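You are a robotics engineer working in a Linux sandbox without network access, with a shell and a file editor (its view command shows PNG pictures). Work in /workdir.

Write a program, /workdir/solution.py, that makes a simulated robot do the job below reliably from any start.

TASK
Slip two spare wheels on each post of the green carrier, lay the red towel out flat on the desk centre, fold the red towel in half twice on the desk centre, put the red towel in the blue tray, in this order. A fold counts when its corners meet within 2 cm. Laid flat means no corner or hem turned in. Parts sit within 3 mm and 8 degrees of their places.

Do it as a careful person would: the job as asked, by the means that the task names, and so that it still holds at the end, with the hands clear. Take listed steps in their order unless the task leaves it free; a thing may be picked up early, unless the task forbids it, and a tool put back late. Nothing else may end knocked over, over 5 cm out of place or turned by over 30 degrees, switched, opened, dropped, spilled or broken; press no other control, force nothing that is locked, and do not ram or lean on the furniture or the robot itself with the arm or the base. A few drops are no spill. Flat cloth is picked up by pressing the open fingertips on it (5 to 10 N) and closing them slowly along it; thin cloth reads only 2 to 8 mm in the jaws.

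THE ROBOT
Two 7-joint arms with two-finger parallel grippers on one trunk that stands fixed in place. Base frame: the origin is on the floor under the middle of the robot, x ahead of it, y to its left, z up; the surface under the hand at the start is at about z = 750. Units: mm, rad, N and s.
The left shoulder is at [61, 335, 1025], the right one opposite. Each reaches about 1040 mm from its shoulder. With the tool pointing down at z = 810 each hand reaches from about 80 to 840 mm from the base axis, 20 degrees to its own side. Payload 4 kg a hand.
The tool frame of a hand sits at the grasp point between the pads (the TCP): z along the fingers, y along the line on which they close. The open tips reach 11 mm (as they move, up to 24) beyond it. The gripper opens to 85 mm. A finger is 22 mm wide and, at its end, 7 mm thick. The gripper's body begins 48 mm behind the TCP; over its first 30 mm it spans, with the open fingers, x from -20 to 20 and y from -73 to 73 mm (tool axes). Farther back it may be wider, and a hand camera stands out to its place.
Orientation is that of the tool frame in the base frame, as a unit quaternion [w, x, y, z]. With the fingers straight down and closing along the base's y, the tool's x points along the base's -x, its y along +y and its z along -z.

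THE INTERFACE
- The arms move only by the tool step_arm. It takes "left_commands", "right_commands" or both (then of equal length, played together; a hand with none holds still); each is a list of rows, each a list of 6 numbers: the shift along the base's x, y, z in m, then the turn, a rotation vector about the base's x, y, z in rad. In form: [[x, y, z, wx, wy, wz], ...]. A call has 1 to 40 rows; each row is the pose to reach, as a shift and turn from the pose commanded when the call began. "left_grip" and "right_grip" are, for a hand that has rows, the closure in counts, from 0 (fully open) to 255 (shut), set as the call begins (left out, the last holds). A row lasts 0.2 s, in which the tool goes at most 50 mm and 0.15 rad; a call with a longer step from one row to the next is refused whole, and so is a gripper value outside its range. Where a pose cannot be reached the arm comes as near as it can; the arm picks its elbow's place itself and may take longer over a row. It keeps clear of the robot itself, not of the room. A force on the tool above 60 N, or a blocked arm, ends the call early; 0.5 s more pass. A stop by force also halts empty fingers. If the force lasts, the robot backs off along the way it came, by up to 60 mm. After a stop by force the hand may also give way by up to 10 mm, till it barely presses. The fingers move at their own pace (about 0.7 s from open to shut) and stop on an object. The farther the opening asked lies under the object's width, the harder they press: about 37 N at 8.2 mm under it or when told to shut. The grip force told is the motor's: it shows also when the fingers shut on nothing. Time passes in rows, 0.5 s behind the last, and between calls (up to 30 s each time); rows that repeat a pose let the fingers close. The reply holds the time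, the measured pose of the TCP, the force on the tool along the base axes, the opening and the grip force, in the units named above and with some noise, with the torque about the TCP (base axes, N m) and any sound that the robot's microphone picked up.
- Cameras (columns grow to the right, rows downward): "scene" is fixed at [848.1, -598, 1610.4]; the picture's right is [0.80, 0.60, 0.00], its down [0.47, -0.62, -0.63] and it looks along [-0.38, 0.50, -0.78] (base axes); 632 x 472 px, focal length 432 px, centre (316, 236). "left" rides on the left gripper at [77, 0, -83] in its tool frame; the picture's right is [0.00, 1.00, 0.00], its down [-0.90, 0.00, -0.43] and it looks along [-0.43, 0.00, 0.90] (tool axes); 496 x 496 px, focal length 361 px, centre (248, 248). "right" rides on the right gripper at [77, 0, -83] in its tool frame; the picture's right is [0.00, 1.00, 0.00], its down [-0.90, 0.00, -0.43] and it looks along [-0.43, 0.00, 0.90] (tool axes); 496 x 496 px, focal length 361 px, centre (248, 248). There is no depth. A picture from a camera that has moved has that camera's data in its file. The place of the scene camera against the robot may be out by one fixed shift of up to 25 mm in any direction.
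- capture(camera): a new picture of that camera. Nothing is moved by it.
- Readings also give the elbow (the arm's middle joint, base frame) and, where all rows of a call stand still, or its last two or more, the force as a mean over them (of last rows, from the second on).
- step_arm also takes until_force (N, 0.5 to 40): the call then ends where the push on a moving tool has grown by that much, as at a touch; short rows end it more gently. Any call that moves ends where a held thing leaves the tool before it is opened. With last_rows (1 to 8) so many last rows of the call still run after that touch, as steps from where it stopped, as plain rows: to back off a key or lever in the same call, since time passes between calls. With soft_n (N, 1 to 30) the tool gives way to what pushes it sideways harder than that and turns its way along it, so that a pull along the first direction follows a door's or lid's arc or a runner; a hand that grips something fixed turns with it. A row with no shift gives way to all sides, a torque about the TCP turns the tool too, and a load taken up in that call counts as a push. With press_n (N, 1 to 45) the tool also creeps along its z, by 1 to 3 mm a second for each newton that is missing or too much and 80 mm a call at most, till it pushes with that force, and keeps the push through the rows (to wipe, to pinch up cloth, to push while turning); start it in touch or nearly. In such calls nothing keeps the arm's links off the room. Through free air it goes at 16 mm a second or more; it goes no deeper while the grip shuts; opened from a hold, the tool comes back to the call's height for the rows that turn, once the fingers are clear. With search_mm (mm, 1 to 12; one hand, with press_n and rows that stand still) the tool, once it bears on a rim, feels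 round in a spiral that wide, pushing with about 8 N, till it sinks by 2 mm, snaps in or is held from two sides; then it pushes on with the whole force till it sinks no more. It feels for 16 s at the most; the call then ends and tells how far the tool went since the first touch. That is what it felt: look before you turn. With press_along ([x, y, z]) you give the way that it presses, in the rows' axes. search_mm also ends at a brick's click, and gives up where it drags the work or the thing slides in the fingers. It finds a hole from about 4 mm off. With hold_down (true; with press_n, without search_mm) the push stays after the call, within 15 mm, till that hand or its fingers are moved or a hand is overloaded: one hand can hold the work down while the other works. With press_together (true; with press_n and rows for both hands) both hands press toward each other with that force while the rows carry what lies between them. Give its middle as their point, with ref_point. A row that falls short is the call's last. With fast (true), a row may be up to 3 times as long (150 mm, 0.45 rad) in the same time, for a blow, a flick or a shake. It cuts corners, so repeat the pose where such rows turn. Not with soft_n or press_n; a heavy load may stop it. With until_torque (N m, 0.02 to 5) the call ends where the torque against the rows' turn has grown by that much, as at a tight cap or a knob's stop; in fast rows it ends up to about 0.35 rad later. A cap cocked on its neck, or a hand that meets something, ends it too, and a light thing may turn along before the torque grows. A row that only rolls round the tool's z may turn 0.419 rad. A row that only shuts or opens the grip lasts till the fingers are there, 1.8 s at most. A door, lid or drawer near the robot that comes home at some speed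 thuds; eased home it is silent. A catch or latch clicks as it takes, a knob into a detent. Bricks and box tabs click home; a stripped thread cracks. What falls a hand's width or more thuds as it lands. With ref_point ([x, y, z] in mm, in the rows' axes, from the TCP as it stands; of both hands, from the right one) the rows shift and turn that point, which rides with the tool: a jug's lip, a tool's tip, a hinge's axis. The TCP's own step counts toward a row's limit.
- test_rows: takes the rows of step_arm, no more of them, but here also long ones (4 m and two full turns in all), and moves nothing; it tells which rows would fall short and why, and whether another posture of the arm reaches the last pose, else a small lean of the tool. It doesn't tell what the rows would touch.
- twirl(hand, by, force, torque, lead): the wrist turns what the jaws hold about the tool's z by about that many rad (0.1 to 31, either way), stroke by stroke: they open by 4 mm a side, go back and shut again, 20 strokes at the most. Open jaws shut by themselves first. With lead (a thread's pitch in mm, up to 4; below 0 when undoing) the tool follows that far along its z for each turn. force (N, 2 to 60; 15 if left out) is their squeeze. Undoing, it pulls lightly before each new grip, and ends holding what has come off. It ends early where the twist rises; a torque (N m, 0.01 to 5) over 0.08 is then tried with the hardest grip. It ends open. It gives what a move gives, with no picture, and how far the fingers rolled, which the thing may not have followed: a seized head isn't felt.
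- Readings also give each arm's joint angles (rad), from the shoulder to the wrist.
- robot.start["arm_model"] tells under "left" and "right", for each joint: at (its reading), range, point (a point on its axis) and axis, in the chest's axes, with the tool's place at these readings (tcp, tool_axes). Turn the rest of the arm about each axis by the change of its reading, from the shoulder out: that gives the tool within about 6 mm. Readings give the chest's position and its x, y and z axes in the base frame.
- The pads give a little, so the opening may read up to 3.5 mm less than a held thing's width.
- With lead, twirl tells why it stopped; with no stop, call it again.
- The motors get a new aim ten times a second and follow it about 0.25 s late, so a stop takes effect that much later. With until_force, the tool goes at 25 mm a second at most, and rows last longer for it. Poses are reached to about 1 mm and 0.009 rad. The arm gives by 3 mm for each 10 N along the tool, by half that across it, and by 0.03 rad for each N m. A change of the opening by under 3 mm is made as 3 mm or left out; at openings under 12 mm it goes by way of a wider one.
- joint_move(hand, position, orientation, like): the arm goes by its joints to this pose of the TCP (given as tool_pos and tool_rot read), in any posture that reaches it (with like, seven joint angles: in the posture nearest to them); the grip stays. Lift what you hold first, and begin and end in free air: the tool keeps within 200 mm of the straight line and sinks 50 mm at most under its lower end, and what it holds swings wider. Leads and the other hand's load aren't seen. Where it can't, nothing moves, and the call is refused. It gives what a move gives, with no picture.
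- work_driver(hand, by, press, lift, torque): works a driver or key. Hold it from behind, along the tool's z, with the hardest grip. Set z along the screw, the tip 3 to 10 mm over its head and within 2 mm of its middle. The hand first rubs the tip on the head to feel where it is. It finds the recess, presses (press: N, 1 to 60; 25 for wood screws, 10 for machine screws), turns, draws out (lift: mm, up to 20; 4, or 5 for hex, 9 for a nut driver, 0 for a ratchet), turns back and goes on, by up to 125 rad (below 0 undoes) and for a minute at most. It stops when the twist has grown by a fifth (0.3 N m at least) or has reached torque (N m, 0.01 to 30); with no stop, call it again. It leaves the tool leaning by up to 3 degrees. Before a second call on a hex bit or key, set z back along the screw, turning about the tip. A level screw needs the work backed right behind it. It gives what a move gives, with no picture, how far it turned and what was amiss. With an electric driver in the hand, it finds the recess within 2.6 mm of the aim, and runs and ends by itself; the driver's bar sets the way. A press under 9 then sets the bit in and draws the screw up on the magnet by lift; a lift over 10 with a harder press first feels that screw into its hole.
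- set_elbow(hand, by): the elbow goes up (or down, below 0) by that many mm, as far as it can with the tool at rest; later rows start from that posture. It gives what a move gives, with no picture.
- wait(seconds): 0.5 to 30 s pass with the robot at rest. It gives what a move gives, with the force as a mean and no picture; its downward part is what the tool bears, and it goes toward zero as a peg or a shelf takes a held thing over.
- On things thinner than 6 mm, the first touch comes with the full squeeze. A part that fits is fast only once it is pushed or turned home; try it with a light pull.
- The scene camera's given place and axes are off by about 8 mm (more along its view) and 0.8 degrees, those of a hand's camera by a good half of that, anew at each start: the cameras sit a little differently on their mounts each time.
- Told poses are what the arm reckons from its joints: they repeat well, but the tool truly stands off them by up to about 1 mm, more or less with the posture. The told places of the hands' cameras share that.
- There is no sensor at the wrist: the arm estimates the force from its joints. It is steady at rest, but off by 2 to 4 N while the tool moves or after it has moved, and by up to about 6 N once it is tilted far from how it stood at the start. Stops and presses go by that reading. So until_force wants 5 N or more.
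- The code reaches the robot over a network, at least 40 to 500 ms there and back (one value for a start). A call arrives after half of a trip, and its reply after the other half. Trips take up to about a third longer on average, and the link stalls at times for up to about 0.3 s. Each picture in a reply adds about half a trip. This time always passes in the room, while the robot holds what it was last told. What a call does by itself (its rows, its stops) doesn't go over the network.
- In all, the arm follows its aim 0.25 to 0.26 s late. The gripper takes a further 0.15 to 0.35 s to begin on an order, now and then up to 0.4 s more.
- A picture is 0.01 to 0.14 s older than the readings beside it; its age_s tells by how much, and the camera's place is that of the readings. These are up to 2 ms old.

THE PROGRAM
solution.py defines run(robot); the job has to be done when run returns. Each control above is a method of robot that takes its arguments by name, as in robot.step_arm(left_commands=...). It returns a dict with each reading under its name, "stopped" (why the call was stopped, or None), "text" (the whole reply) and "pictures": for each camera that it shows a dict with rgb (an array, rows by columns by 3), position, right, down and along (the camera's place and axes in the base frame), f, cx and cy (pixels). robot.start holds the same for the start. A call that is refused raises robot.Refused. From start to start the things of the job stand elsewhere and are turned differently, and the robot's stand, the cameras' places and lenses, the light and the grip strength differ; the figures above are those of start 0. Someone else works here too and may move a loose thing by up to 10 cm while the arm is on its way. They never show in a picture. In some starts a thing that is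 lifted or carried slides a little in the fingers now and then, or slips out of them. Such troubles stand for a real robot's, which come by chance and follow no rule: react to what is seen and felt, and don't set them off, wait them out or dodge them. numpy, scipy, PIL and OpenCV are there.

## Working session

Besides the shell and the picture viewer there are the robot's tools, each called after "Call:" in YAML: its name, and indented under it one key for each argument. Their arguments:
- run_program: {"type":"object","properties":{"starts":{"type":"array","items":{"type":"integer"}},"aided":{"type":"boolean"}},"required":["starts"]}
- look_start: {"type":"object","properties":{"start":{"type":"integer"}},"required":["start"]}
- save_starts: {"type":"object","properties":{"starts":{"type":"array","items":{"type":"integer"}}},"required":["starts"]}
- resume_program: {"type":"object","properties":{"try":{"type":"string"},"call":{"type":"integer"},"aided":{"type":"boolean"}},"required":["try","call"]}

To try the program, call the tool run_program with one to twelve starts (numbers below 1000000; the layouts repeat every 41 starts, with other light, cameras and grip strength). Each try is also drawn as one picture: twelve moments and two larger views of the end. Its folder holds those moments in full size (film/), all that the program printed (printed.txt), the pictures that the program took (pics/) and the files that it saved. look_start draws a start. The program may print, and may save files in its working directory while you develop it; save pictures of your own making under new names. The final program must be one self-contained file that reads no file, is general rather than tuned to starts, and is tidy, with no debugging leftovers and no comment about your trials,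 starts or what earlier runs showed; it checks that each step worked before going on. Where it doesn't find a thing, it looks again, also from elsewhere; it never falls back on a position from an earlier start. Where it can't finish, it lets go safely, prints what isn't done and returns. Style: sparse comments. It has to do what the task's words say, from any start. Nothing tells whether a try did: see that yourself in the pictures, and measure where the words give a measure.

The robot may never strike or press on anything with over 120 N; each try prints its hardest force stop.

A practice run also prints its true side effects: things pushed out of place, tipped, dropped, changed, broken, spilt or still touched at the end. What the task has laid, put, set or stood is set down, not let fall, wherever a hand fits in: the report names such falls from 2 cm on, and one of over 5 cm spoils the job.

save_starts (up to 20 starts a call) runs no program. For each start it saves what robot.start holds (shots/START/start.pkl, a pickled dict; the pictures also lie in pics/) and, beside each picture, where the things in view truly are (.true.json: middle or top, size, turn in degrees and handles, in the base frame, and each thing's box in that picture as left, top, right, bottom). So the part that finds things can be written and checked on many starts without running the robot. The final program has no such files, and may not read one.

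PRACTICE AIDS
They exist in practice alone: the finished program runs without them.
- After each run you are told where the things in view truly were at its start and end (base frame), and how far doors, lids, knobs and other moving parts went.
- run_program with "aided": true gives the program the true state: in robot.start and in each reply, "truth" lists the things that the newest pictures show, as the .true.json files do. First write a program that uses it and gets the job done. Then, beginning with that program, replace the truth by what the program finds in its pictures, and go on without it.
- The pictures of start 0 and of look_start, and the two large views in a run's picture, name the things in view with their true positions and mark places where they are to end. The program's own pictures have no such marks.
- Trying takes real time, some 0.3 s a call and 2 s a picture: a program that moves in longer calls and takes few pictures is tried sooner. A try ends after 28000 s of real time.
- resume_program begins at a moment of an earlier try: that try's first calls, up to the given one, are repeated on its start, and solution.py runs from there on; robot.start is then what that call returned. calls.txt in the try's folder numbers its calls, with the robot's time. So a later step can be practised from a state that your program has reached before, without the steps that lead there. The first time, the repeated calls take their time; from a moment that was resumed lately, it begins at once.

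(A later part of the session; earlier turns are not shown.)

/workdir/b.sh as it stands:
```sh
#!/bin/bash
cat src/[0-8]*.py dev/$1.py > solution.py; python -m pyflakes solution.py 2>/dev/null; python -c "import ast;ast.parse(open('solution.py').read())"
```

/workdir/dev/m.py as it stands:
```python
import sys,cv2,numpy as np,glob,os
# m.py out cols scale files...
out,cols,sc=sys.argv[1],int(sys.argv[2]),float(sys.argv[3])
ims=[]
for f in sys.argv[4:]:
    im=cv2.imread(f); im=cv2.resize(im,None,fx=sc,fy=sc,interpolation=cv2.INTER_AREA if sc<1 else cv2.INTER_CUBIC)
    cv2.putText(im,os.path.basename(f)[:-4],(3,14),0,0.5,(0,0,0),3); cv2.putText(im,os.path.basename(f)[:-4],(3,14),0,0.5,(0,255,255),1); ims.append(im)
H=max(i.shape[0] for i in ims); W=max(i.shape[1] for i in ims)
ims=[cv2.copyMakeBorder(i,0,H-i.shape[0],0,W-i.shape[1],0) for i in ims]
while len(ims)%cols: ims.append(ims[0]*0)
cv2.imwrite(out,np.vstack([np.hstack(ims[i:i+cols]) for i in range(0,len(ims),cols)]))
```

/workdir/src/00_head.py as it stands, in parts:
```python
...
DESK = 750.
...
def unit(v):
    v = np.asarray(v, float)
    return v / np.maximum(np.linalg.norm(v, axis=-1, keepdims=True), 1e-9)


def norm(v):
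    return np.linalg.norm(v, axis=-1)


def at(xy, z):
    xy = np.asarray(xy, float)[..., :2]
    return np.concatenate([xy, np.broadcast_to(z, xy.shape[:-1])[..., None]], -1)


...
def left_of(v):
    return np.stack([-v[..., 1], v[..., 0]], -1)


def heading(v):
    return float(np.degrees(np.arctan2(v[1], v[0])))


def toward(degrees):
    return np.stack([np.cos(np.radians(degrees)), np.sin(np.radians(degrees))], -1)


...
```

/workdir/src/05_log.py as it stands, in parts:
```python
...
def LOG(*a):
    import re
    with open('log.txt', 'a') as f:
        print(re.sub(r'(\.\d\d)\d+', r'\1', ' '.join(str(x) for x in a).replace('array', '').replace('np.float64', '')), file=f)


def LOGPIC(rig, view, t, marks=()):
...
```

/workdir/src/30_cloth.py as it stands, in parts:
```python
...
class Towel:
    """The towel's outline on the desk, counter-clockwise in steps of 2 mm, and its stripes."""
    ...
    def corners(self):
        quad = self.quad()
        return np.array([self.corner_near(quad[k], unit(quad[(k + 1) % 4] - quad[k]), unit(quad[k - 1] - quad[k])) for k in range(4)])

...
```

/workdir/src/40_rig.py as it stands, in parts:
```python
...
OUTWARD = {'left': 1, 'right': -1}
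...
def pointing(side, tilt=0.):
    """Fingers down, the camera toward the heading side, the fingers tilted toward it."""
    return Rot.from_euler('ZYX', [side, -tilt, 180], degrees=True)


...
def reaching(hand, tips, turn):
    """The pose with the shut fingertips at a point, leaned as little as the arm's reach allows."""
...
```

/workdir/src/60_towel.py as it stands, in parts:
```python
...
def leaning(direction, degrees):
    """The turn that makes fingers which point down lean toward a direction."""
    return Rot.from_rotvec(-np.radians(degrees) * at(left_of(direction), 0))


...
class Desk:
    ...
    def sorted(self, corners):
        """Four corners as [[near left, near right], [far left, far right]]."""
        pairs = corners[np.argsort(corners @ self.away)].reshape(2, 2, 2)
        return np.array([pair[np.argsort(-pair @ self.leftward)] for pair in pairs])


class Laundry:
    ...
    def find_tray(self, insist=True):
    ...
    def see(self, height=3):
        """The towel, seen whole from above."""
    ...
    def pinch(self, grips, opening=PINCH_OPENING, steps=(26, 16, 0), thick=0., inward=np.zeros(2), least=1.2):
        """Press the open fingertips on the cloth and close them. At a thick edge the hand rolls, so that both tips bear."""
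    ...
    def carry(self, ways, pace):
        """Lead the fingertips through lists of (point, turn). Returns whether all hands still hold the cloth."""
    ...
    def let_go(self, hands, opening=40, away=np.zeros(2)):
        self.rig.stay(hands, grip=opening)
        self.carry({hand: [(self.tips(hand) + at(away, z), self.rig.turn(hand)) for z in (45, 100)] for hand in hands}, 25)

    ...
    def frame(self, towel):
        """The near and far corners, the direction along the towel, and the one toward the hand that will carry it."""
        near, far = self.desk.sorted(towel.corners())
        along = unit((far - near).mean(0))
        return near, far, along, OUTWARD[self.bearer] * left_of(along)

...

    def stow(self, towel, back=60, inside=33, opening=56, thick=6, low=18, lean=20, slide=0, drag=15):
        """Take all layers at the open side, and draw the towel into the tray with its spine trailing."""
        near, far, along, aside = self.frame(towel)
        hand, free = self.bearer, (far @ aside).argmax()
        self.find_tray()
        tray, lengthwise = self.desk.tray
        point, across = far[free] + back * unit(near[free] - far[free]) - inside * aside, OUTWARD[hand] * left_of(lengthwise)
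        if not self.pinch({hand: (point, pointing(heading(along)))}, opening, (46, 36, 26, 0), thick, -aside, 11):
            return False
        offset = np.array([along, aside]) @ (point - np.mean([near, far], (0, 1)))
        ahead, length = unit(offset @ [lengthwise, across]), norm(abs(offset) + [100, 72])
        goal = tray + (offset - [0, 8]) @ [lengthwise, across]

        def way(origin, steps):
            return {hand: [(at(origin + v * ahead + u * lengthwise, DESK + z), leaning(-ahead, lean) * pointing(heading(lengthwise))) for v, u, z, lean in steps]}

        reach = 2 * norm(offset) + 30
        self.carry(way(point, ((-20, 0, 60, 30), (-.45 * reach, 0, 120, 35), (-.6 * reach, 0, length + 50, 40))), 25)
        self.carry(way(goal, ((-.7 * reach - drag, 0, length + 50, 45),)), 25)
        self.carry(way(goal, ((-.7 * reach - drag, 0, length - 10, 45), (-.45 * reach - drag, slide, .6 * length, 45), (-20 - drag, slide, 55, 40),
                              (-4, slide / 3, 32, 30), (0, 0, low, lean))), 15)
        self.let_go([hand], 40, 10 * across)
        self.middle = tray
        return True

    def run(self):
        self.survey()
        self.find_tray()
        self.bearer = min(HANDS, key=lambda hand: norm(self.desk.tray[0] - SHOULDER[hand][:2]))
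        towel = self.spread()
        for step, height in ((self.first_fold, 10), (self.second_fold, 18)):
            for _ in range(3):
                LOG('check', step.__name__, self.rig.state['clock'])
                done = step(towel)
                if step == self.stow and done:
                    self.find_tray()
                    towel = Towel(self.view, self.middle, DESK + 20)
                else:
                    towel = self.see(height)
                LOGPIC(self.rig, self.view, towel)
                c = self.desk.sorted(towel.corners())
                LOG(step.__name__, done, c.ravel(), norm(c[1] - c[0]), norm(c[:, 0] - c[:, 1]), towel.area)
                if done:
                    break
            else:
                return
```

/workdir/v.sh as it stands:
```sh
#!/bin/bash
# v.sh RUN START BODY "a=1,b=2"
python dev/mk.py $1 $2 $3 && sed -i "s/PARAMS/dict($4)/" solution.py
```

Call:
resume_program:
  try: "036_start18"
  call: 100
  aided: true

```text
start 18: the program ran to its end; ended at 246 s after 31 calls; force stops 0; side effects: none; picture: runs/038_start18/film.png
truly, at the start (base frame, mm): green wheel carrier middle [713.0, -185.0, 788.0], turned -111.0 degrees; white-rimmed spare wheel middle [507.0, -128.0, 767.0], turned 71.0 degrees; white-rimmed spare wheel middle [495.0, -266.0, 766.0], turned 12.0 degrees; white-rimmed spare wheel middle [615.0, -173.0, 768.0], turned -90.0 degrees; white-rimmed spare wheel middle [615.0, -257.0, 768.0], turned -90.0 degrees; red towel middle [725.0, 73.0, 770.0], its own corners [[714.0, 119.0, 753.0], [620.0, 29.0, 756.0], [845.0, 0.0, 753.0], [695.0, 206.0, 776.0]], 28% lying open; desk centre top [665.0, 110.0, 750.0], turned -90.0 degrees; pit tray top [600.0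, 435.0, 754.0], turned -94.0 degrees; small plywood board middle [615.0, -215.0, 753.0], turned -90.0 degrees
truly, at the end (base frame, mm): green wheel carrier middle [713.0, -185.0, 788.0], turned -111.0 degrees; white-rimmed spare wheel middle [507.0, -128.0, 767.0], turned 71.0 degrees; white-rimmed spare wheel middle [495.0, -266.0, 766.0], turned 12.0 degrees; white-rimmed spare wheel middle [615.0, -173.0, 768.0], turned -90.0 degrees; white-rimmed spare wheel middle [615.0, -257.0, 768.0], turned -90.0 degrees; red towel middle [606.0, 423.0, 767.0], its own corners [[716.0, 355.0, 761.0], [703.0, 478.0, 769.0], [702.0, 493.0, 763.0], [701.0, 503.0, 757.0]], 32% lying open; desk centre top [665.0, 110.0, 750.0], turned -90.0 degrees; pit tray top [600.0, 435.0, 754.0], turned -94.0 degrees; blue tray middle [600.0, 435.0, 765.0], turned -94.0 degrees
start MAX 15 [[-4, 12], [-5, 3], [-9, -2]] z [3, 11, 16, 28] top 39.0 jaw 85.1
pinched MAX 14 [[-7, 9], [-3, 7], [4, 13]] z [28, 27, 33, 51] top 65.0 jaw 12.3
hang MAX 161 [[-145, 71], [-142, 67], [-142, 68]] z [92, 255, 263, 283] top 297.0 jaw 11.2
down MAX 121 [[-60, 105], [-58, 101], [-58, 101]] z [11, 26, 35, 55] top 69.0 jaw 11.2
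laid MAX 149 [[-15, 148], [-13, 139], [-13, 123]] z [11, 7, 13, 19] top 48.0 jaw 59.6
pressed MAX 149 [[-14, 148], [-13, 139], [-12, 123]] z [11, 7, 13, 19] top 48.0 jaw 59.6
pressed MAX 149 [[-15, 148], [-14, 138], [-13, 123]] z [11, 7, 13, 19] top 49.0 jaw 59.6
```

```bash
cd /workdir; ./v.sh 036 18 x4 "a=40,b=44,w=84,thick=6,h=30,wide=70"
```

```text
(no output)
```

Call:
resume_program:
  try: "036_start18"
  call: 100
  aided: true

```text
start 18: the program ran to its end; ended at 228 s after 24 calls; force stops 0; side effects: none; picture: runs/039_start18/film.png
truly, at the start (base frame, mm): green wheel carrier middle [713.0, -185.0, 788.0], turned -111.0 degrees; white-rimmed spare wheel middle [507.0, -128.0, 767.0], turned 71.0 degrees; white-rimmed spare wheel middle [495.0, -266.0, 766.0], turned 12.0 degrees; white-rimmed spare wheel middle [615.0, -173.0, 768.0], turned -90.0 degrees; white-rimmed spare wheel middle [615.0, -257.0, 768.0], turned -90.0 degrees; red towel middle [725.0, 73.0, 770.0], its own corners [[714.0, 119.0, 753.0], [620.0, 29.0, 756.0], [845.0, 0.0, 753.0], [695.0, 206.0, 776.0]], 28% lying open; desk centre top [665.0, 110.0, 750.0], turned -90.0 degrees; pit tray top [600.0, 435.0, 754.0], turned -94.0 degrees; small plywood board middle [615.0, -215.0, 753.0], turned -90.0 degrees
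truly, at the end (base frame, mm): green wheel carrier middle [713.0, -185.0, 788.0], turned -111.0 degrees; white-rimmed spare wheel middle [507.0, -128.0, 767.0], turned 71.0 degrees; white-rimmed spare wheel middle [495.0, -266.0, 766.0], turned 12.0 degrees; white-rimmed spare wheel middle [615.0, -173.0, 768.0], turned -90.0 degrees; white-rimmed spare wheel middle [615.0, -257.0, 768.0], turned -90.0 degrees; red towel middle [593.0, 417.0, 769.0], its own corners [[619.0, 309.0, 754.0], [703.0, 465.0, 770.0], [694.0, 473.0, 763.0], [696.0, 488.0, 760.0]], 31% lying open; desk centre top [665.0, 110.0, 750.0], turned -90.0 degrees; pit tray top [600.0, 435.0, 754.0], turned -94.0 degrees; blue tray middle [600.0, 435.0, 765.0], turned -94.0 degrees
start MAX 15 [[-4, 12], [-5, 3], [-9, -2]] z [3, 11, 16, 28] top 39.0 jaw 85.1
pinched MAX 44 [[-19, -25], [-27, -35], [-27, -35]] z [6, 8, 19, 27] top 69.0 jaw 12.9
hang MAX 135 [[-111, 77], [-108, 67], [-111, 68]] z [80, 202, 217, 232] top 274.0 jaw 12.3
down MAX 155 [[37, 151], [34, 136], [27, 135]] z [4, 7, 12, 21] top 64.0 jaw 12.3
laid MAX 195 [[77, 179], [75, 164], [84, 156]] z [4, 10, 13, 20] top 53.0 jaw 70.3
```

```bash
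cd /workdir; ./v.sh 036 18 x4 "a=33,b=40,phi=0,w=76,thick=12,h=30,wide=70"
```

```text
(no output)
```

Call:
resume_program:
  try: "036_start18"
  call: 100
  aided: true

```text
start 18: the program ran to its end; ended at 236 s after 24 calls; force stops 0; side effects: none; picture: runs/040_start18/film.png
truly, at the start (base frame, mm): green wheel carrier middle [713.0, -185.0, 788.0], turned -111.0 degrees; white-rimmed spare wheel middle [507.0, -128.0, 767.0], turned 71.0 degrees; white-rimmed spare wheel middle [495.0, -266.0, 766.0], turned 12.0 degrees; white-rimmed spare wheel middle [615.0, -173.0, 768.0], turned -90.0 degrees; white-rimmed spare wheel middle [615.0, -257.0, 768.0], turned -90.0 degrees; red towel middle [725.0, 73.0, 770.0], its own corners [[714.0, 119.0, 753.0], [620.0, 29.0, 756.0], [845.0, 0.0, 753.0], [695.0, 206.0, 776.0]], 28% lying open; desk centre top [665.0, 110.0, 750.0], turned -90.0 degrees; pit tray top [600.0, 435.0, 754.0], turned -94.0 degrees; small plywood board middle [615.0, -215.0, 753.0], turned -90.0 degrees
truly, at the end (base frame, mm): green wheel carrier middle [713.0, -185.0, 788.0], turned -111.0 degrees; white-rimmed spare wheel middle [507.0, -128.0, 767.0], turned 71.0 degrees; white-rimmed spare wheel middle [495.0, -266.0, 766.0], turned 12.0 degrees; white-rimmed spare wheel middle [615.0, -173.0, 768.0], turned -90.0 degrees; white-rimmed spare wheel middle [615.0, -257.0, 768.0], turned -90.0 degrees; red towel middle [606.0, 434.0, 767.0], its own corners [[715.0, 487.0, 757.0], [698.0, 486.0, 777.0], [701.0, 493.0, 770.0], [703.0, 504.0, 764.0]], 28% lying open; desk centre top [665.0, 110.0, 750.0], turned -90.0 degrees; pit tray top [600.0, 435.0, 754.0], turned -94.0 degrees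; blue tray middle [600.0, 435.0, 765.0], turned -94.0 degrees
start MAX 15 [[-4, 12], [-5, 3], [-9, -2]] z [3, 11, 16, 28] top 39.0 jaw 85.1
pinched MAX 14 [[11, 9], [10, 1], [13, -3]] z [28, 35, 44, 54] top 70.0 jaw 18.8
hang MAX 14 [[8, 8], [0, 1], [2, -5]] z [244, 257, 266, 276] top 289.0 jaw 17.9
down MAX 13 [[8, 7], [1, 0], [3, -5]] z [25, 40, 49, 59] top 72.0 jaw 17.9
laid MAX 21 [[-12, 17], [-14, 6], [-17, -1]] z [7, 14, 20, 27] top 39.0 jaw 70.0
```

```bash
cd /workdir; ./v.sh 036 18 x4 "a=30,b=46,phi=90,w=76,thick=5,h=30,wide=70"
```

```text
(no output)
```

Call:
resume_program:
  try: "036_start18"
  call: 100
  aided: true

```text
start 18: the program ran to its end; ended at 228 s after 24 calls; force stops 0; side effects: none; picture: runs/041_start18/film.png
truly, at the start (base frame, mm): green wheel carrier middle [713.0, -185.0, 788.0], turned -111.0 degrees; white-rimmed spare wheel middle [507.0, -128.0, 767.0], turned 71.0 degrees; white-rimmed spare wheel middle [495.0, -266.0, 766.0], turned 12.0 degrees; white-rimmed spare wheel middle [615.0, -173.0, 768.0], turned -90.0 degrees; white-rimmed spare wheel middle [615.0, -257.0, 768.0], turned -90.0 degrees; red towel middle [725.0, 73.0, 770.0], its own corners [[714.0, 119.0, 753.0], [620.0, 29.0, 756.0], [845.0, 0.0, 753.0], [695.0, 206.0, 776.0]], 28% lying open; desk centre top [665.0, 110.0, 750.0], turned -90.0 degrees; pit tray top [600.0, 435.0, 754.0], turned -94.0 degrees; small plywood board middle [615.0, -215.0, 753.0], turned -90.0 degrees
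truly, at the end (base frame, mm): green wheel carrier middle [713.0, -185.0, 788.0], turned -111.0 degrees; white-rimmed spare wheel middle [507.0, -128.0, 767.0], turned 71.0 degrees; white-rimmed spare wheel middle [495.0, -266.0, 766.0], turned 12.0 degrees; white-rimmed spare wheel middle [615.0, -173.0, 768.0], turned -90.0 degrees; white-rimmed spare wheel middle [615.0, -257.0, 768.0], turned -90.0 degrees; red towel middle [606.0, 416.0, 770.0], its own corners [[701.0, 470.0, 757.0], [699.0, 463.0, 778.0], [698.0, 471.0, 769.0], [698.0, 479.0, 762.0]], 25% lying open; desk centre top [665.0, 110.0, 750.0], turned -90.0 degrees; pit tray top [600.0, 435.0, 754.0], turned -94.0 degrees; blue tray middle [600.0, 435.0, 765.0], turned -94.0 degrees
start MAX 15 [[-4, 12], [-5, 3], [-9, -2]] z [3, 11, 16, 28] top 39.0 jaw 85.1
pinched MAX 13 [[-2, 11], [-6, 11], [-4, 9]] z [12, 16, 27, 54] top 70.0 jaw 16.0
hang MAX 14 [[-3, 13], [-6, 7], [-4, -1]] z [225, 232, 244, 271] top 286.0 jaw 15.7
down MAX 14 [[-2, 6], [-4, 0], [-3, -8]] z [9, 15, 26, 53] top 68.0 jaw 15.7
laid MAX 16 [[-3, 9], [-3, 1], [-2, -7]] z [7, 12, 19, 28] top 41.0 jaw 70.3
```

```bash
cd /workdir; python dev/m.py v/a.png 4 .75 runs/040_start18/plan_*.jpg runs/041_start18/plan_*.jpg $(ls runs/041_start18/pics/*scene.png | tail -1) $(ls runs/041_start18/pics/*left.png | tail -2 | head -1)
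```

```text
(no output)
```

View /workdir/v/a.png

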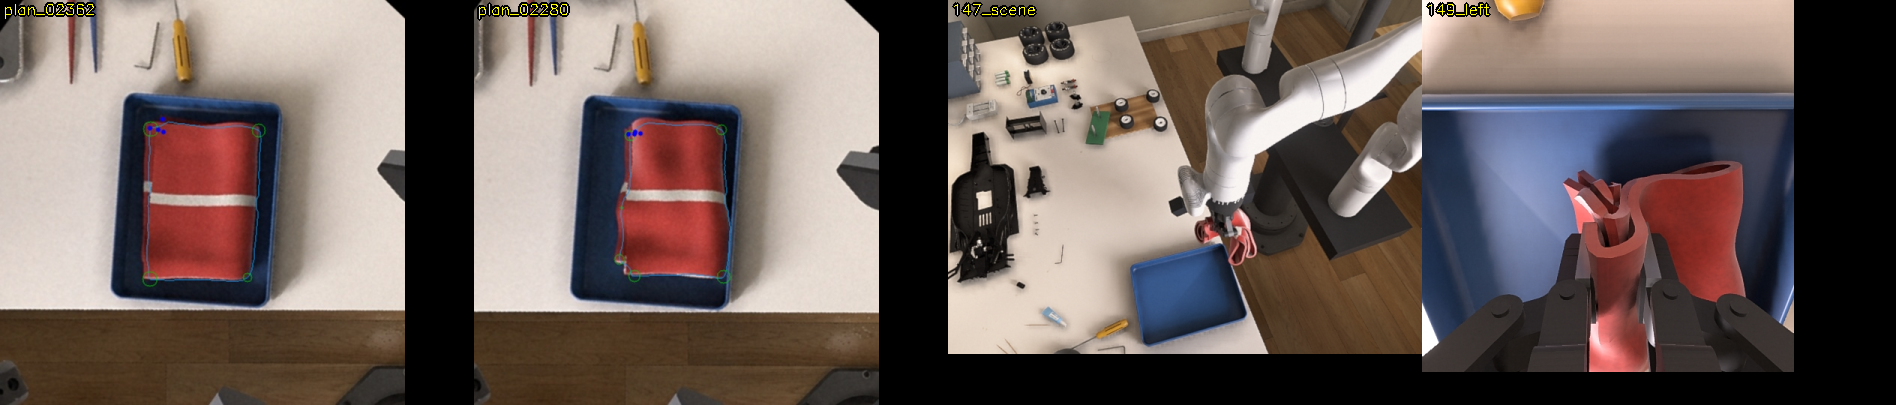

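```bash
cd /workdir; python - <<'E'
p='src/60_towel.py'; s=open(p).read()
a=s.index('    def stow'); b=s.index('    def run')
s=s[:a]+'''    def stow(self, towel, a=33, b=40, phi=0, w=76, thick=12, h=30, wide=70, drag=20, floor=0):
        """Take all layers beside the four corners, and draw the towel into the tray with the rest trailing."""
        near, far, along, aside = self.frame(towel)
        hand, free = self.bearer, (far @ aside).argmax()
        if not floor:
            self.find_tray()
        tray, lengthwise = self.desk.tray
        point, across = far[free] - a * along - b * aside, OUTWARD[hand] * left_of(lengthwise)
        out = toward(phi) @ [along, aside]
        side = heading(aside) if phi == 0 else heading(along)
        turn = reaching(hand, at(point, 760), leaning(-out, 10) * pointing(side))[1] * pointing(side).inv() * leaning(out, 10) * pointing(side)
        if not self.pinch({hand: (point, turn)}, w, (*np.arange(w - 11, 20, -11.), 0), thick, -out, 13.5):
            return False
        offset = np.array([along, aside]) @ (point - np.mean([near, far], (0, 1)))
        ahead, length = unit(offset @ [lengthwise, across]), norm(abs(offset) + [100, 72])
        goal = tray + (offset - (w / 2 - 8 - 15 * (phi > 0)) * toward(phi)) @ [lengthwise, across]
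        side += heading(lengthwise) - heading(along)

        def way(origin, steps):
            return {hand: [(at(origin + v * ahead, DESK + z), pointing(side)) for v, z in steps]}

        L, d = length, drag
        self.carry(way(point, ((-15, 60), (-.3 * L, .6 * L), (-.5 * L, L + 55))), 25)
        self.carry(way(goal, ((-.72 * L - d, L + 55),)), 25)
        self.carry(way(goal, ((-.72 * L - d, L), (-.6 * L - d, .78 * L), (-.3 * L - d, .55 * L), (-.1 * L - d, .3 * L), (-d / 2, h + 10), (0, h))), 15)
        self.let_go([hand], wide)
        self.middle = tray
        return True

'''+s[b:]
a=s.index('        for step, height in')
s=s[:a]+'''        import os
        rng = np.random.default_rng(int.from_bytes(os.urandom(4), 'little'))
        for n, (step, height) in enumerate(((self.first_fold, 10), (self.second_fold, 18)) + ((self.stow, 20),) * 4):
            for _ in range(3):
                P = {}
                if n > 1:
                    P = dict(phi=0, a=rng.choice([33, 44]), b=40, h=rng.choice([20, 30, 40]), floor=n > 2) if rng.random() < .6 else dict(phi=90, a=32, b=rng.choice([40, 48]), h=rng.choice([20, 30, 40]), floor=n > 2)
                    P['thick'] = 12 if P['a'] + P['b'] < 76 else 4
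                    LOG('verdict', {k: int(v) for k, v in P.items()})
                done = step(towel, **P)
                if step == self.stow and (done or n > 2):
                    self.find_tray()
                    towel = Towel(self.view, self.middle, DESK + 22)
                else:
                    towel = self.see(height)
                LOGPIC(self.rig, self.view, towel)
                c = self.desk.sorted(towel.corners())
                LOG(step.__name__, done, c.ravel(), norm(c[1] - c[0]), norm(c[:, 0] - c[:, 1]), towel.area)
                if done:
                    break
            else:
                return
'''
open(p,'w').write(s)
E
./b.sh r_towel
```

```text
(no output)
```

Call:
run_program:
  starts: [3,13,1,18,2,4,6,8]
  aided: true

```text
start 3: the program ran to its end; ended at 414 s after 202 calls; force stops 0; side effects: pit tray was pushed out of place; picture: runs/042_start3/film.png
truly, at the start (base frame, mm): green wheel carrier middle [633.0, -436.0, 789.0], turned -86.0 degrees; white-rimmed spare wheel middle [459.0, -388.0, 768.0], turned -167.0 degrees; white-rimmed spare wheel middle [483.0, -488.0, 768.0], turned -86.0 degrees; white-rimmed spare wheel middle [555.0, -399.0, 768.0], turned -86.0 degrees; white-rimmed spare wheel middle [561.0, -483.0, 768.0], turned -86.0 degrees; red towel middle [568.0, -65.0, 768.0], its own corners [[556.0, -33.0, 753.0], [453.0, -97.0, 756.0], [670.0, -159.0, 753.0], [598.0, 80.0, 753.0]], 32% lying open; desk centre top [615.0, -90.0, 750.0], turned -90.0 degrees; pit tray top [550.0, 272.0, 754.0], turned -88.0 degrees; small plywood board middle [558.0, -441.0, 753.0], turned -86.0 degrees; blue tray middle [550.0, 272.0, 765.0], turned -88.0 degrees; 2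 mm black hex key middle [850.0, 25.0, 751.0], turned -102.0 degrees; wheel nut middle [715.0, -515.0, 780.0], turned -70.0 degrees
truly, at the end (base frame, mm): green wheel carrier middle [633.0, -436.0, 789.0], turned -86.0 degrees; white-rimmed spare wheel middle [459.0, -388.0, 768.0], turned -167.0 degrees; white-rimmed spare wheel middle [483.0, -488.0, 768.0], turned -86.0 degrees; white-rimmed spare wheel middle [555.0, -399.0, 768.0], turned -86.0 degrees; white-rimmed spare wheel middle [561.0, -483.0, 768.0], turned -86.0 degrees; red towel middle [534.0, 284.0, 775.0], its own corners [[519.0, 351.0, 762.0], [646.0, 240.0, 775.0], [655.0, 300.0, 757.0], [513.0, 378.0, 757.0]], 24% lying open; desk centre top [615.0, -90.0, 750.0], turned -90.0 degrees; pit tray top [533.0, 329.0, 754.0], turned -98.0 degrees; blue tray middle [533.0, 329.0, 765.0], turned -98.0 degrees; instruction sheet middle [535.0, 650.0, 750.0], its own corners [[423.0, 712.0, 750.0], [438.0, 565.0, 750.0], [647.0, 587.0, 750.0], [632.0, 734.0, 750.0]], 100% lying open
truly, parts that move: shock absorber rod slides from 0 (shut) to 11 (open) mm: -0 at the start, -0 to -0 on the way, -0 at the end; right suspension arm turns from 0 (shut) to 22 (open) degrees: -0 at the start, -0 to -0 on the way, -0 at the end; pinion shaft turns from 0 (shut) to 360 (open) degrees: -0 at the start, -0 to -0 on the way, -0 at the end
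END 413.6

start 13: the program ran to its end; ended at 371 s after 172 calls; force stops 0; side effects: none; picture: runs/042_start13/film.png
truly, at the start (base frame, mm): green wheel carrier middle [769.0, -297.0, 788.0], turned 112.0 degrees; white-rimmed spare wheel middle [567.0, -321.0, 767.0], turned -154.0 degrees; white-rimmed spare wheel middle [611.0, -387.0, 768.0], turned -84.0 degrees; white-rimmed spare wheel middle [680.0, -295.0, 768.0], turned -84.0 degrees; white-rimmed spare wheel middle [700.0, -425.0, 766.0], turned 30.0 degrees; red towel middle [754.0, -16.0, 768.0], its own corners [[733.0, 6.0, 753.0], [670.0, -90.0, 756.0], [893.0, -48.0, 753.0], [710.0, 134.0, 753.0]], 34% lying open; desk centre top [715.0, -40.0, 750.0], turned -90.0 degrees; pit tray top [647.0, 303.0, 754.0], turned -89.0 degrees; small plywood board middle [684.0, -337.0, 753.0], turned -84.0 degrees; blue tray middle [647.0, 303.0, 765.0], turned -89.0 degrees
truly, at the end (base frame, mm): green wheel carrier middle [769.0, -297.0, 788.0], turned 112.0 degrees; white-rimmed spare wheel middle [567.0, -321.0, 767.0], turned -154.0 degrees; white-rimmed spare wheel middle [611.0, -387.0, 768.0], turned -84.0 degrees; white-rimmed spare wheel middle [680.0, -295.0, 768.0], turned -84.0 degrees; white-rimmed spare wheel middle [700.0, -425.0, 766.0], turned 30.0 degrees; red towel middle [651.0, 296.0, 771.0], its own corners [[682.0, 345.0, 757.0], [747.0, 327.0, 782.0], [753.0, 344.0, 772.0], [756.0, 336.0, 759.0]], 24% lying open; desk centre top [715.0, -40.0, 750.0], turned -90.0 degrees; pit tray top [648.0, 303.0, 754.0], turned -89.0 degrees; blue tray middle [648.0, 303.0, 765.0], turned -89.0 degrees; instruction sheet middle [635.0, 700.0, 750.0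], its own corners [[523.0, 762.0, 750.0], [538.0, 615.0, 750.0], [747.0, 637.0, 750.0], [732.0, 784.0, 750.0]], 100% lying open
truly, parts that move: tester knob turns from 0 (shut) to 135 (open) degrees: 45 at the start, 45 to 45 on the way, 45 at the end; right suspension arm turns from 0 (shut) to 22 (open) degrees: -0 at the start, -0 to -0 on the way, -0 at the end; parts scale tare button slides from 0 (shut) to 2 (open) mm: -0 at the start, -0 to -0 on the way, -0 at the end
END 371.0

start 1: the program ran to its end; ended at 495 s after 204 calls; force stops 0; side effects: none; picture: runs/042_start1/film.png
truly, at the start (base frame, mm): green wheel carrier middle [729.0, -234.0, 787.0], turned -57.0 degrees; white-rimmed spare wheel middle [540.0, -177.0, 767.0], turned 138.0 degrees; white-rimmed spare wheel middle [537.0, -307.0, 768.0], turned -90.0 degrees; white-rimmed spare wheel middle [618.0, -205.0, 768.0], turned 104.0 degrees; white-rimmed spare wheel middle [615.0, -307.0, 768.0], turned -90.0 degrees; red towel middle [711.0, 15.0, 768.0], its own corners [[705.0, 59.0, 753.0], [593.0, 3.0, 758.0], [792.0, -105.0, 753.0], [761.0, 152.0, 753.0]], 33% lying open; desk centre top [665.0, 60.0, 750.0], turned -90.0 degrees; pit tray top [604.0, 414.0, 754.0], turned -87.0 degrees; small plywood board middle [615.0, -265.0, 753.0], turned -90.0 degrees; hub carrier middle [768.0, -364.0, 766.0], turned -70.0 degrees; blue tray middle [604.0, 414.0, 765.0], turned -87.0 degrees; hub carrier middle [767.0, -411.0, 766.0], turned -120.0 degrees
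truly, at the end (base frame, mm): green wheel carrier middle [729.0, -234.0, 787.0], turned -57.0 degrees; white-rimmed spare wheel middle [540.0, -177.0, 767.0], turned 138.0 degrees; white-rimmed spare wheel middle [537.0, -307.0, 768.0], turned -90.0 degrees; white-rimmed spare wheel middle [618.0, -205.0, 768.0], turned 104.0 degrees; white-rimmed spare wheel middle [615.0, -307.0, 768.0], turned -90.0 degrees; red towel middle [599.0, 371.0, 774.0], its own corners [[675.0, 412.0, 763.0], [698.0, 430.0, 789.0], [689.0, 444.0, 777.0], [671.0, 417.0, 757.0]], 23% lying open; desk centre top [665.0, 60.0, 750.0], turned -90.0 degrees; pit tray top [595.0, 384.0, 754.0], turned -76.0 degrees; blue tray middle [595.0, 384.0, 765.0], turned -76.0 degrees
truly, parts that move: tester knob turns from 0 (shut) to 135 (open) degrees: 45 at the start, 45 to 45 on the way, 45 at the end; right suspension arm turns from 0 (shut) to 22 (open) degrees: -0 at the start, -0 to -0 on the way, -0 at the end; crown gear turns from 0 (shut) to 360 (open) degrees: -0 at the start, -0 to -0 on the way, -0 at the end; parts scale tare button slides from 0 (shut) to 2 (open) mm: -0 at the start, -0 to -0 on the way, -0 at the end
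END 493.9

start 18: the program ran to its end; ended at 424 s after 206 calls; force stops 0; side effects: pit tray was pushed out of place; picture: runs/042_start18/film.png
truly, at the start (base frame, mm): green wheel carrier middle [713.0, -185.0, 788.0], turned -111.0 degrees; white-rimmed spare wheel middle [507.0, -128.0, 767.0], turned 71.0 degrees; white-rimmed spare wheel middle [495.0, -266.0, 766.0], turned 12.0 degrees; white-rimmed spare wheel middle [615.0, -173.0, 768.0], turned -90.0 degrees; white-rimmed spare wheel middle [615.0, -257.0, 768.0], turned -90.0 degrees; red towel middle [725.0, 73.0, 770.0], its own corners [[714.0, 119.0, 753.0], [620.0, 29.0, 756.0], [845.0, 0.0, 753.0], [695.0, 206.0, 776.0]], 28% lying open; desk centre top [665.0, 110.0, 750.0], turned -90.0 degrees; pit tray top [600.0, 435.0, 754.0], turned -94.0 degrees; small plywood board middle [615.0, -215.0, 753.0], turned -90.0 degrees
truly, at the end (base frame, mm): green wheel carrier middle [713.0, -185.0, 788.0], turned -111.0 degrees; white-rimmed spare wheel middle [507.0, -128.0, 767.0], turned 71.0 degrees; white-rimmed spare wheel middle [495.0, -266.0, 766.0], turned 12.0 degrees; white-rimmed spare wheel middle [615.0, -173.0, 768.0], turned -90.0 degrees; white-rimmed spare wheel middle [615.0, -257.0, 768.0], turned -90.0 degrees; red towel middle [610.0, 367.0, 776.0], its own corners [[678.0, 394.0, 761.0], [710.0, 408.0, 820.0], [710.0, 426.0, 787.0], [688.0, 401.0, 769.0]], 22% lying open; desk centre top [665.0, 110.0, 750.0], turned -90.0 degrees; pit tray top [584.0, 333.0, 754.0], turned -105.0 degrees; blue tray middle [584.0, 333.0, 765.0], turned -105.0 degrees
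truly, parts that move: shock absorber rod slides from 0 (shut) to 11 (open) mm: -0 at the start, -0 to -0 on the way, -0 at the end; tester knob turns from 0 (shut) to 135 (open) degrees: 45 at the start, 45 to 45 on the way, 45 at the end; right suspension arm turns from 0 (shut) to 22 (open) degrees: -0 at the start, -0 to -0 on the way, -0 at the end; parts scale tare button slides from 0 (shut) to 2 (open) mm: -0 at the start, -0 to -0 on the way, -0 at the end
END 424.2

start 2: the program ran to its end; ended at 332 s after 163 calls; force stops 0; side effects: none; picture: runs/042_start2/film.png
truly, at the start (base frame, mm): green wheel carrier middle [679.0, -324.0, 789.0], turned -80.0 degrees; white-rimmed spare wheel middle [535.0, -349.0, 768.0], turned 3.0 degrees; white-rimmed spare wheel middle [528.0, -427.0, 768.0], turned 77.0 degrees; white-rimmed spare wheel middle [598.0, -295.0, 768.0], turned -80.0 degrees; white-rimmed spare wheel middle [612.0, -378.0, 768.0], turned -80.0 degrees; red towel middle [638.0, 28.0, 769.0], its own corners [[626.0, 72.0, 753.0], [529.0, -14.0, 759.0], [742.0, -64.0, 753.0], [630.0, 166.0, 753.0]], 29% lying open; desk centre top [665.0, -40.0, 750.0], turned -90.0 degrees; pit tray top [595.0, 316.0, 754.0], turned -91.0 degrees; small plywood board middle [605.0, -337.0, 753.0], turned -80.0 degrees
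truly, at the end (base frame, mm): green wheel carrier middle [679.0, -324.0, 789.0], turned -80.0 degrees; white-rimmed spare wheel middle [535.0, -349.0, 768.0], turned 3.0 degrees; white-rimmed spare wheel middle [528.0, -427.0, 768.0], turned 77.0 degrees; white-rimmed spare wheel middle [598.0, -295.0, 768.0], turned -80.0 degrees; white-rimmed spare wheel middle [612.0, -378.0, 768.0], turned -80.0 degrees; red towel middle [606.0, 327.0, 769.0], its own corners [[631.0, 178.0, 767.0], [708.0, 388.0, 772.0], [708.0, 380.0, 763.0], [700.0, 402.0, 760.0]], 31% lying open; desk centre top [665.0, -40.0, 750.0], turned -90.0 degrees; pit tray top [597.0, 321.0, 754.0], turned -91.0 degrees; blue tray middle [597.0, 321.0, 765.0], turned -91.0 degrees; instruction sheet middle [585.0, 700.0, 750.0], its own corners [[473.0, 762.0, 750.0], [488.0, 615.0, 750.0], [697.0, 637.0, 750.0], [682.0, 784.0, 750.0]], 100% lying open
truly, parts that move: tester switch slides from 0 (shut) to 10 (open) mm: 0 at the start, 0 to 0 on the way, 0 at the end; tester knob turns from 0 (shut) to 135 (open) degrees: 45 at the start, 45 to 45 on the way, 45 at the end; right suspension arm turns from 0 (shut) to 22 (open) degrees: -0 at the start, -0 to -0 on the way, -0 at the end; parts scale tare button slides from 0 (shut) to 2 (open) mm: -0 at the start, -0 to -0 on the way, -0 at the end
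Not done: the tray was not found
END 331.5

start 4: the program ran to its end; ended at 407 s after 173 calls; force stops 0; side effects: none; picture: runs/042_start4/film.png
truly, at the start (base frame, mm): green wheel carrier middle [635.0, -366.0, 789.0], turned -89.0 degrees; white-rimmed spare wheel middle [487.0, -287.0, 768.0], turned 3.0 degrees; white-rimmed spare wheel middle [460.0, -378.0, 768.0], turned -7.0 degrees; white-rimmed spare wheel middle [559.0, -326.0, 768.0], turned -89.0 degrees; white-rimmed spare wheel middle [561.0, -410.0, 768.0], turned -89.0 degrees; red towel middle [592.0, 6.0, 769.0], its own corners [[580.0, 37.0, 753.0], [491.0, -46.0, 756.0], [702.0, -68.0, 753.0], [602.0, 149.0, 753.0]], 29% lying open; desk centre top [615.0, -40.0, 750.0], turned -90.0 degrees; pit tray top [547.0, 344.0, 754.0], turned -90.0 degrees; small plywood board middle [560.0, -368.0, 753.0], turned -89.0 degrees; wheel nut middle [715.0, -465.0, 780.0], turned -70.0 degrees; hub carrier middle [718.0, -464.0, 766.0], turned -70.0 degrees
truly, at the end (base frame, mm): green wheel carrier middle [635.0, -366.0, 789.0], turned -89.0 degrees; white-rimmed spare wheel middle [487.0, -287.0, 768.0], turned 3.0 degrees; white-rimmed spare wheel middle [460.0, -378.0, 768.0], turned -7.0 degrees; white-rimmed spare wheel middle [559.0, -326.0, 768.0], turned -89.0 degrees; white-rimmed spare wheel middle [561.0, -410.0, 768.0], turned -89.0 degrees; red towel middle [550.0, 343.0, 767.0], its own corners [[605.0, 429.0, 757.0], [653.0, 394.0, 768.0], [649.0, 413.0, 757.0], [625.0, 429.0, 761.0]], 28% lying open; desk centre top [615.0, -40.0, 750.0], turned -90.0 degrees; pit tray top [548.0, 344.0, 754.0], turned -90.0 degrees; blue tray middle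 [548.0, 344.0, 765.0], turned -90.0 degrees; instruction sheet middle [535.0, 700.0, 750.0], its own corners [[423.0, 762.0, 750.0], [438.0, 615.0, 750.0], [647.0, 637.0, 750.0], [632.0, 784.0, 750.0]], 100% lying open; parts scale tare button middle [729.0, 545.0, 769.0], slid to -0.0 (shut 0.0, open 2.0)
truly, parts that move: shock absorber rod slides from 0 (shut) to 11 (open) mm: -0 at the start, -0 to -0 on the way, -0 at the end; parts scale tare button slides from 0 (shut) to 2 (open) mm: -0 at the start, -0 to -0 on the way, -0 at the end; right suspension arm turns from 0 (shut) to 22 (open) degrees: -0 at the start, -0 to -0 on the way, -0 at the end
END 406.6

start 6: the program ran to its end; ended at 309 s after 155 calls; force stops 0; side effects: none; picture: runs/042_start6/film.png
truly, at the start (base frame, mm): green wheel carrier middle [607.0, -226.0, 789.0], turned -83.0 degrees; white-rimmed spare wheel middle [418.0, -258.0, 767.0], turned 167.0 degrees; white-rimmed spare wheel middle [467.0, -331.0, 766.0], turned 17.0 degrees; white-rimmed spare wheel middle [527.0, -193.0, 768.0], turned -83.0 degrees; white-rimmed spare wheel middle [537.0, -276.0, 768.0], turned -83.0 degrees; red towel middle [537.0, 72.0, 768.0], its own corners [[514.0, 100.0, 753.0], [448.0, -7.0, 757.0], [673.0, 18.0, 754.0], [510.0, 223.0, 753.0]], 33% lying open; desk centre top [565.0, 60.0, 750.0], turned -90.0 degrees; pit tray top [506.0, 391.0, 754.0], turned -91.0 degrees; small plywood board middle [532.0, -235.0, 753.0], turned -83.0 degrees; wheel nut middle [665.0, -365.0, 780.0], turned -70.0 degrees; hub carrier middle [668.0, -364.0, 766.0], turned -70.0 degrees; blue tray middle [506.0, 391.0, 765.0], turned -91.0 degrees; hub carrier middle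 [667.0, -412.0, 766.0], turned -120.0 degrees; drive shaft middle [728.0, -290.0, 753.0], turned -94.0 degrees; drive shaft middle [750.0, -290.0, 753.0], turned -84.0 degrees; model shock absorber middle [667.0, -465.0, 757.0], turned -90.0 degrees
truly, at the end (base frame, mm): green wheel carrier middle [607.0, -226.0, 789.0], turned -83.0 degrees; white-rimmed spare wheel middle [418.0, -258.0, 767.0], turned 167.0 degrees; white-rimmed spare wheel middle [467.0, -331.0, 766.0], turned 17.0 degrees; white-rimmed spare wheel middle [527.0, -193.0, 768.0], turned -83.0 degrees; white-rimmed spare wheel middle [537.0, -276.0, 768.0], turned -83.0 degrees; red towel middle [516.0, 371.0, 771.0], its own corners [[604.0, 395.0, 763.0], [628.0, 412.0, 775.0], [621.0, 398.0, 787.0], [610.0, 396.0, 757.0]], 24% lying open; desk centre top [565.0, 60.0, 750.0], turned -90.0 degrees; pit tray top [504.0, 375.0, 754.0], turned -93.0 degrees; blue tray middle [504.0, 375.0, 765.0], turned -93.0 degrees; small screwdriver middle [736.0, 414.0, 758.0], turned 7.0 degrees; 3 mm silver hex key middle [712.0, 459.0, 751.0], turned -10.0 degrees
truly, parts that move: shock absorber rod slides from 0 (shut) to 11 (open) mm: -0 at the start, -0 to -0 on the way, -0 at the end; parts scale tare button slides from 0 (shut) to 2 (open) mm: -0 at the start, -0 to -0 on the way, -0 at the end; right suspension arm turns from 0 (shut) to 22 (open) degrees: -0 at the start, -0 to -0 on the way, -0 at the end
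END 309.1

start 8: the program ran to its end; ended at 380 s after 172 calls; force stops 0; side effects: none; picture: runs/042_start8/film.png
truly, at the start (base frame, mm): green wheel carrier middle [640.0, -365.0, 789.0], turned -90.0 degrees; white-rimmed spare wheel middle [497.0, -289.0, 768.0], turned 81.0 degrees; white-rimmed spare wheel middle [447.0, -412.0, 767.0], turned 133.0 degrees; white-rimmed spare wheel middle [565.0, -323.0, 768.0], turned -90.0 degrees; white-rimmed spare wheel middle [560.0, -453.0, 767.0], turned -40.0 degrees; red towel middle [606.0, 32.0, 770.0], its own corners [[586.0, 59.0, 753.0], [513.0, -36.0, 757.0], [727.0, -29.0, 753.0], [572.0, 160.0, 790.0]], 29% lying open; desk centre top [615.0, -40.0, 750.0], turned -90.0 degrees; pit tray top [543.0, 249.0, 754.0], turned -89.0 degrees; small plywood board middle [565.0, -365.0, 753.0], turned -90.0 degrees; blue tray middle [543.0, 249.0, 765.0], turned -89.0 degrees
truly, at the end (base frame, mm): green wheel carrier middle [640.0, -365.0, 789.0], turned -90.0 degrees; white-rimmed spare wheel middle [497.0, -289.0, 768.0], turned 81.0 degrees; white-rimmed spare wheel middle [447.0, -412.0, 767.0], turned 133.0 degrees; white-rimmed spare wheel middle [565.0, -323.0, 768.0], turned -90.0 degrees; white-rimmed spare wheel middle [560.0, -453.0, 767.0], turned -40.0 degrees; red towel middle [547.0, 241.0, 770.0], its own corners [[633.0, 292.0, 757.0], [647.0, 277.0, 781.0], [631.0, 314.0, 779.0], [625.0, 322.0, 757.0]], 24% lying open; desk centre top [615.0, -40.0, 750.0], turned -90.0 degrees; pit tray top [543.0, 230.0, 754.0], turned -91.0 degrees; instruction sheet middle [535.0, 700.0, 750.0], its own corners [[423.0, 762.0, 750.0], [438.0, 615.0, 750.0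], [647.0, 637.0, 750.0], [632.0, 784.0, 750.0]], 100% lying open; blue tray middle [543.0, 230.0, 765.0], turned -91.0 degrees
truly, parts that move: shock absorber rod slides from 0 (shut) to 11 (open) mm: -0 at the start, -0 to -0 on the way, -0 at the end; tester switch slides from 0 (shut) to 10 (open) mm: 0 at the start, 0 to 0 on the way, 0 at the end; parts scale tare button slides from 0 (shut) to 2 (open) mm: -0 at the start, -0 to -0 on the way, -0 at the end; right suspension arm turns from 0 (shut) to 22 (open) degrees: -0 at the start, -0 to -0 on the way, -0 at the end
END 379.8
```

```bash
cd /workdir; python dev/sum.py 042 3 13 1 18 2 4 6 8 | sed "s/'//g; s/verdict//; s/\[0, 0\], //" | tr -d '[]{}' | perl -0pe 's/floor: \d\n\s+/ /g; s/(thick: \d+)\n\s+/$1 /g; s/floor: \d, //g'
```

```text
bash: perl: command not found
```

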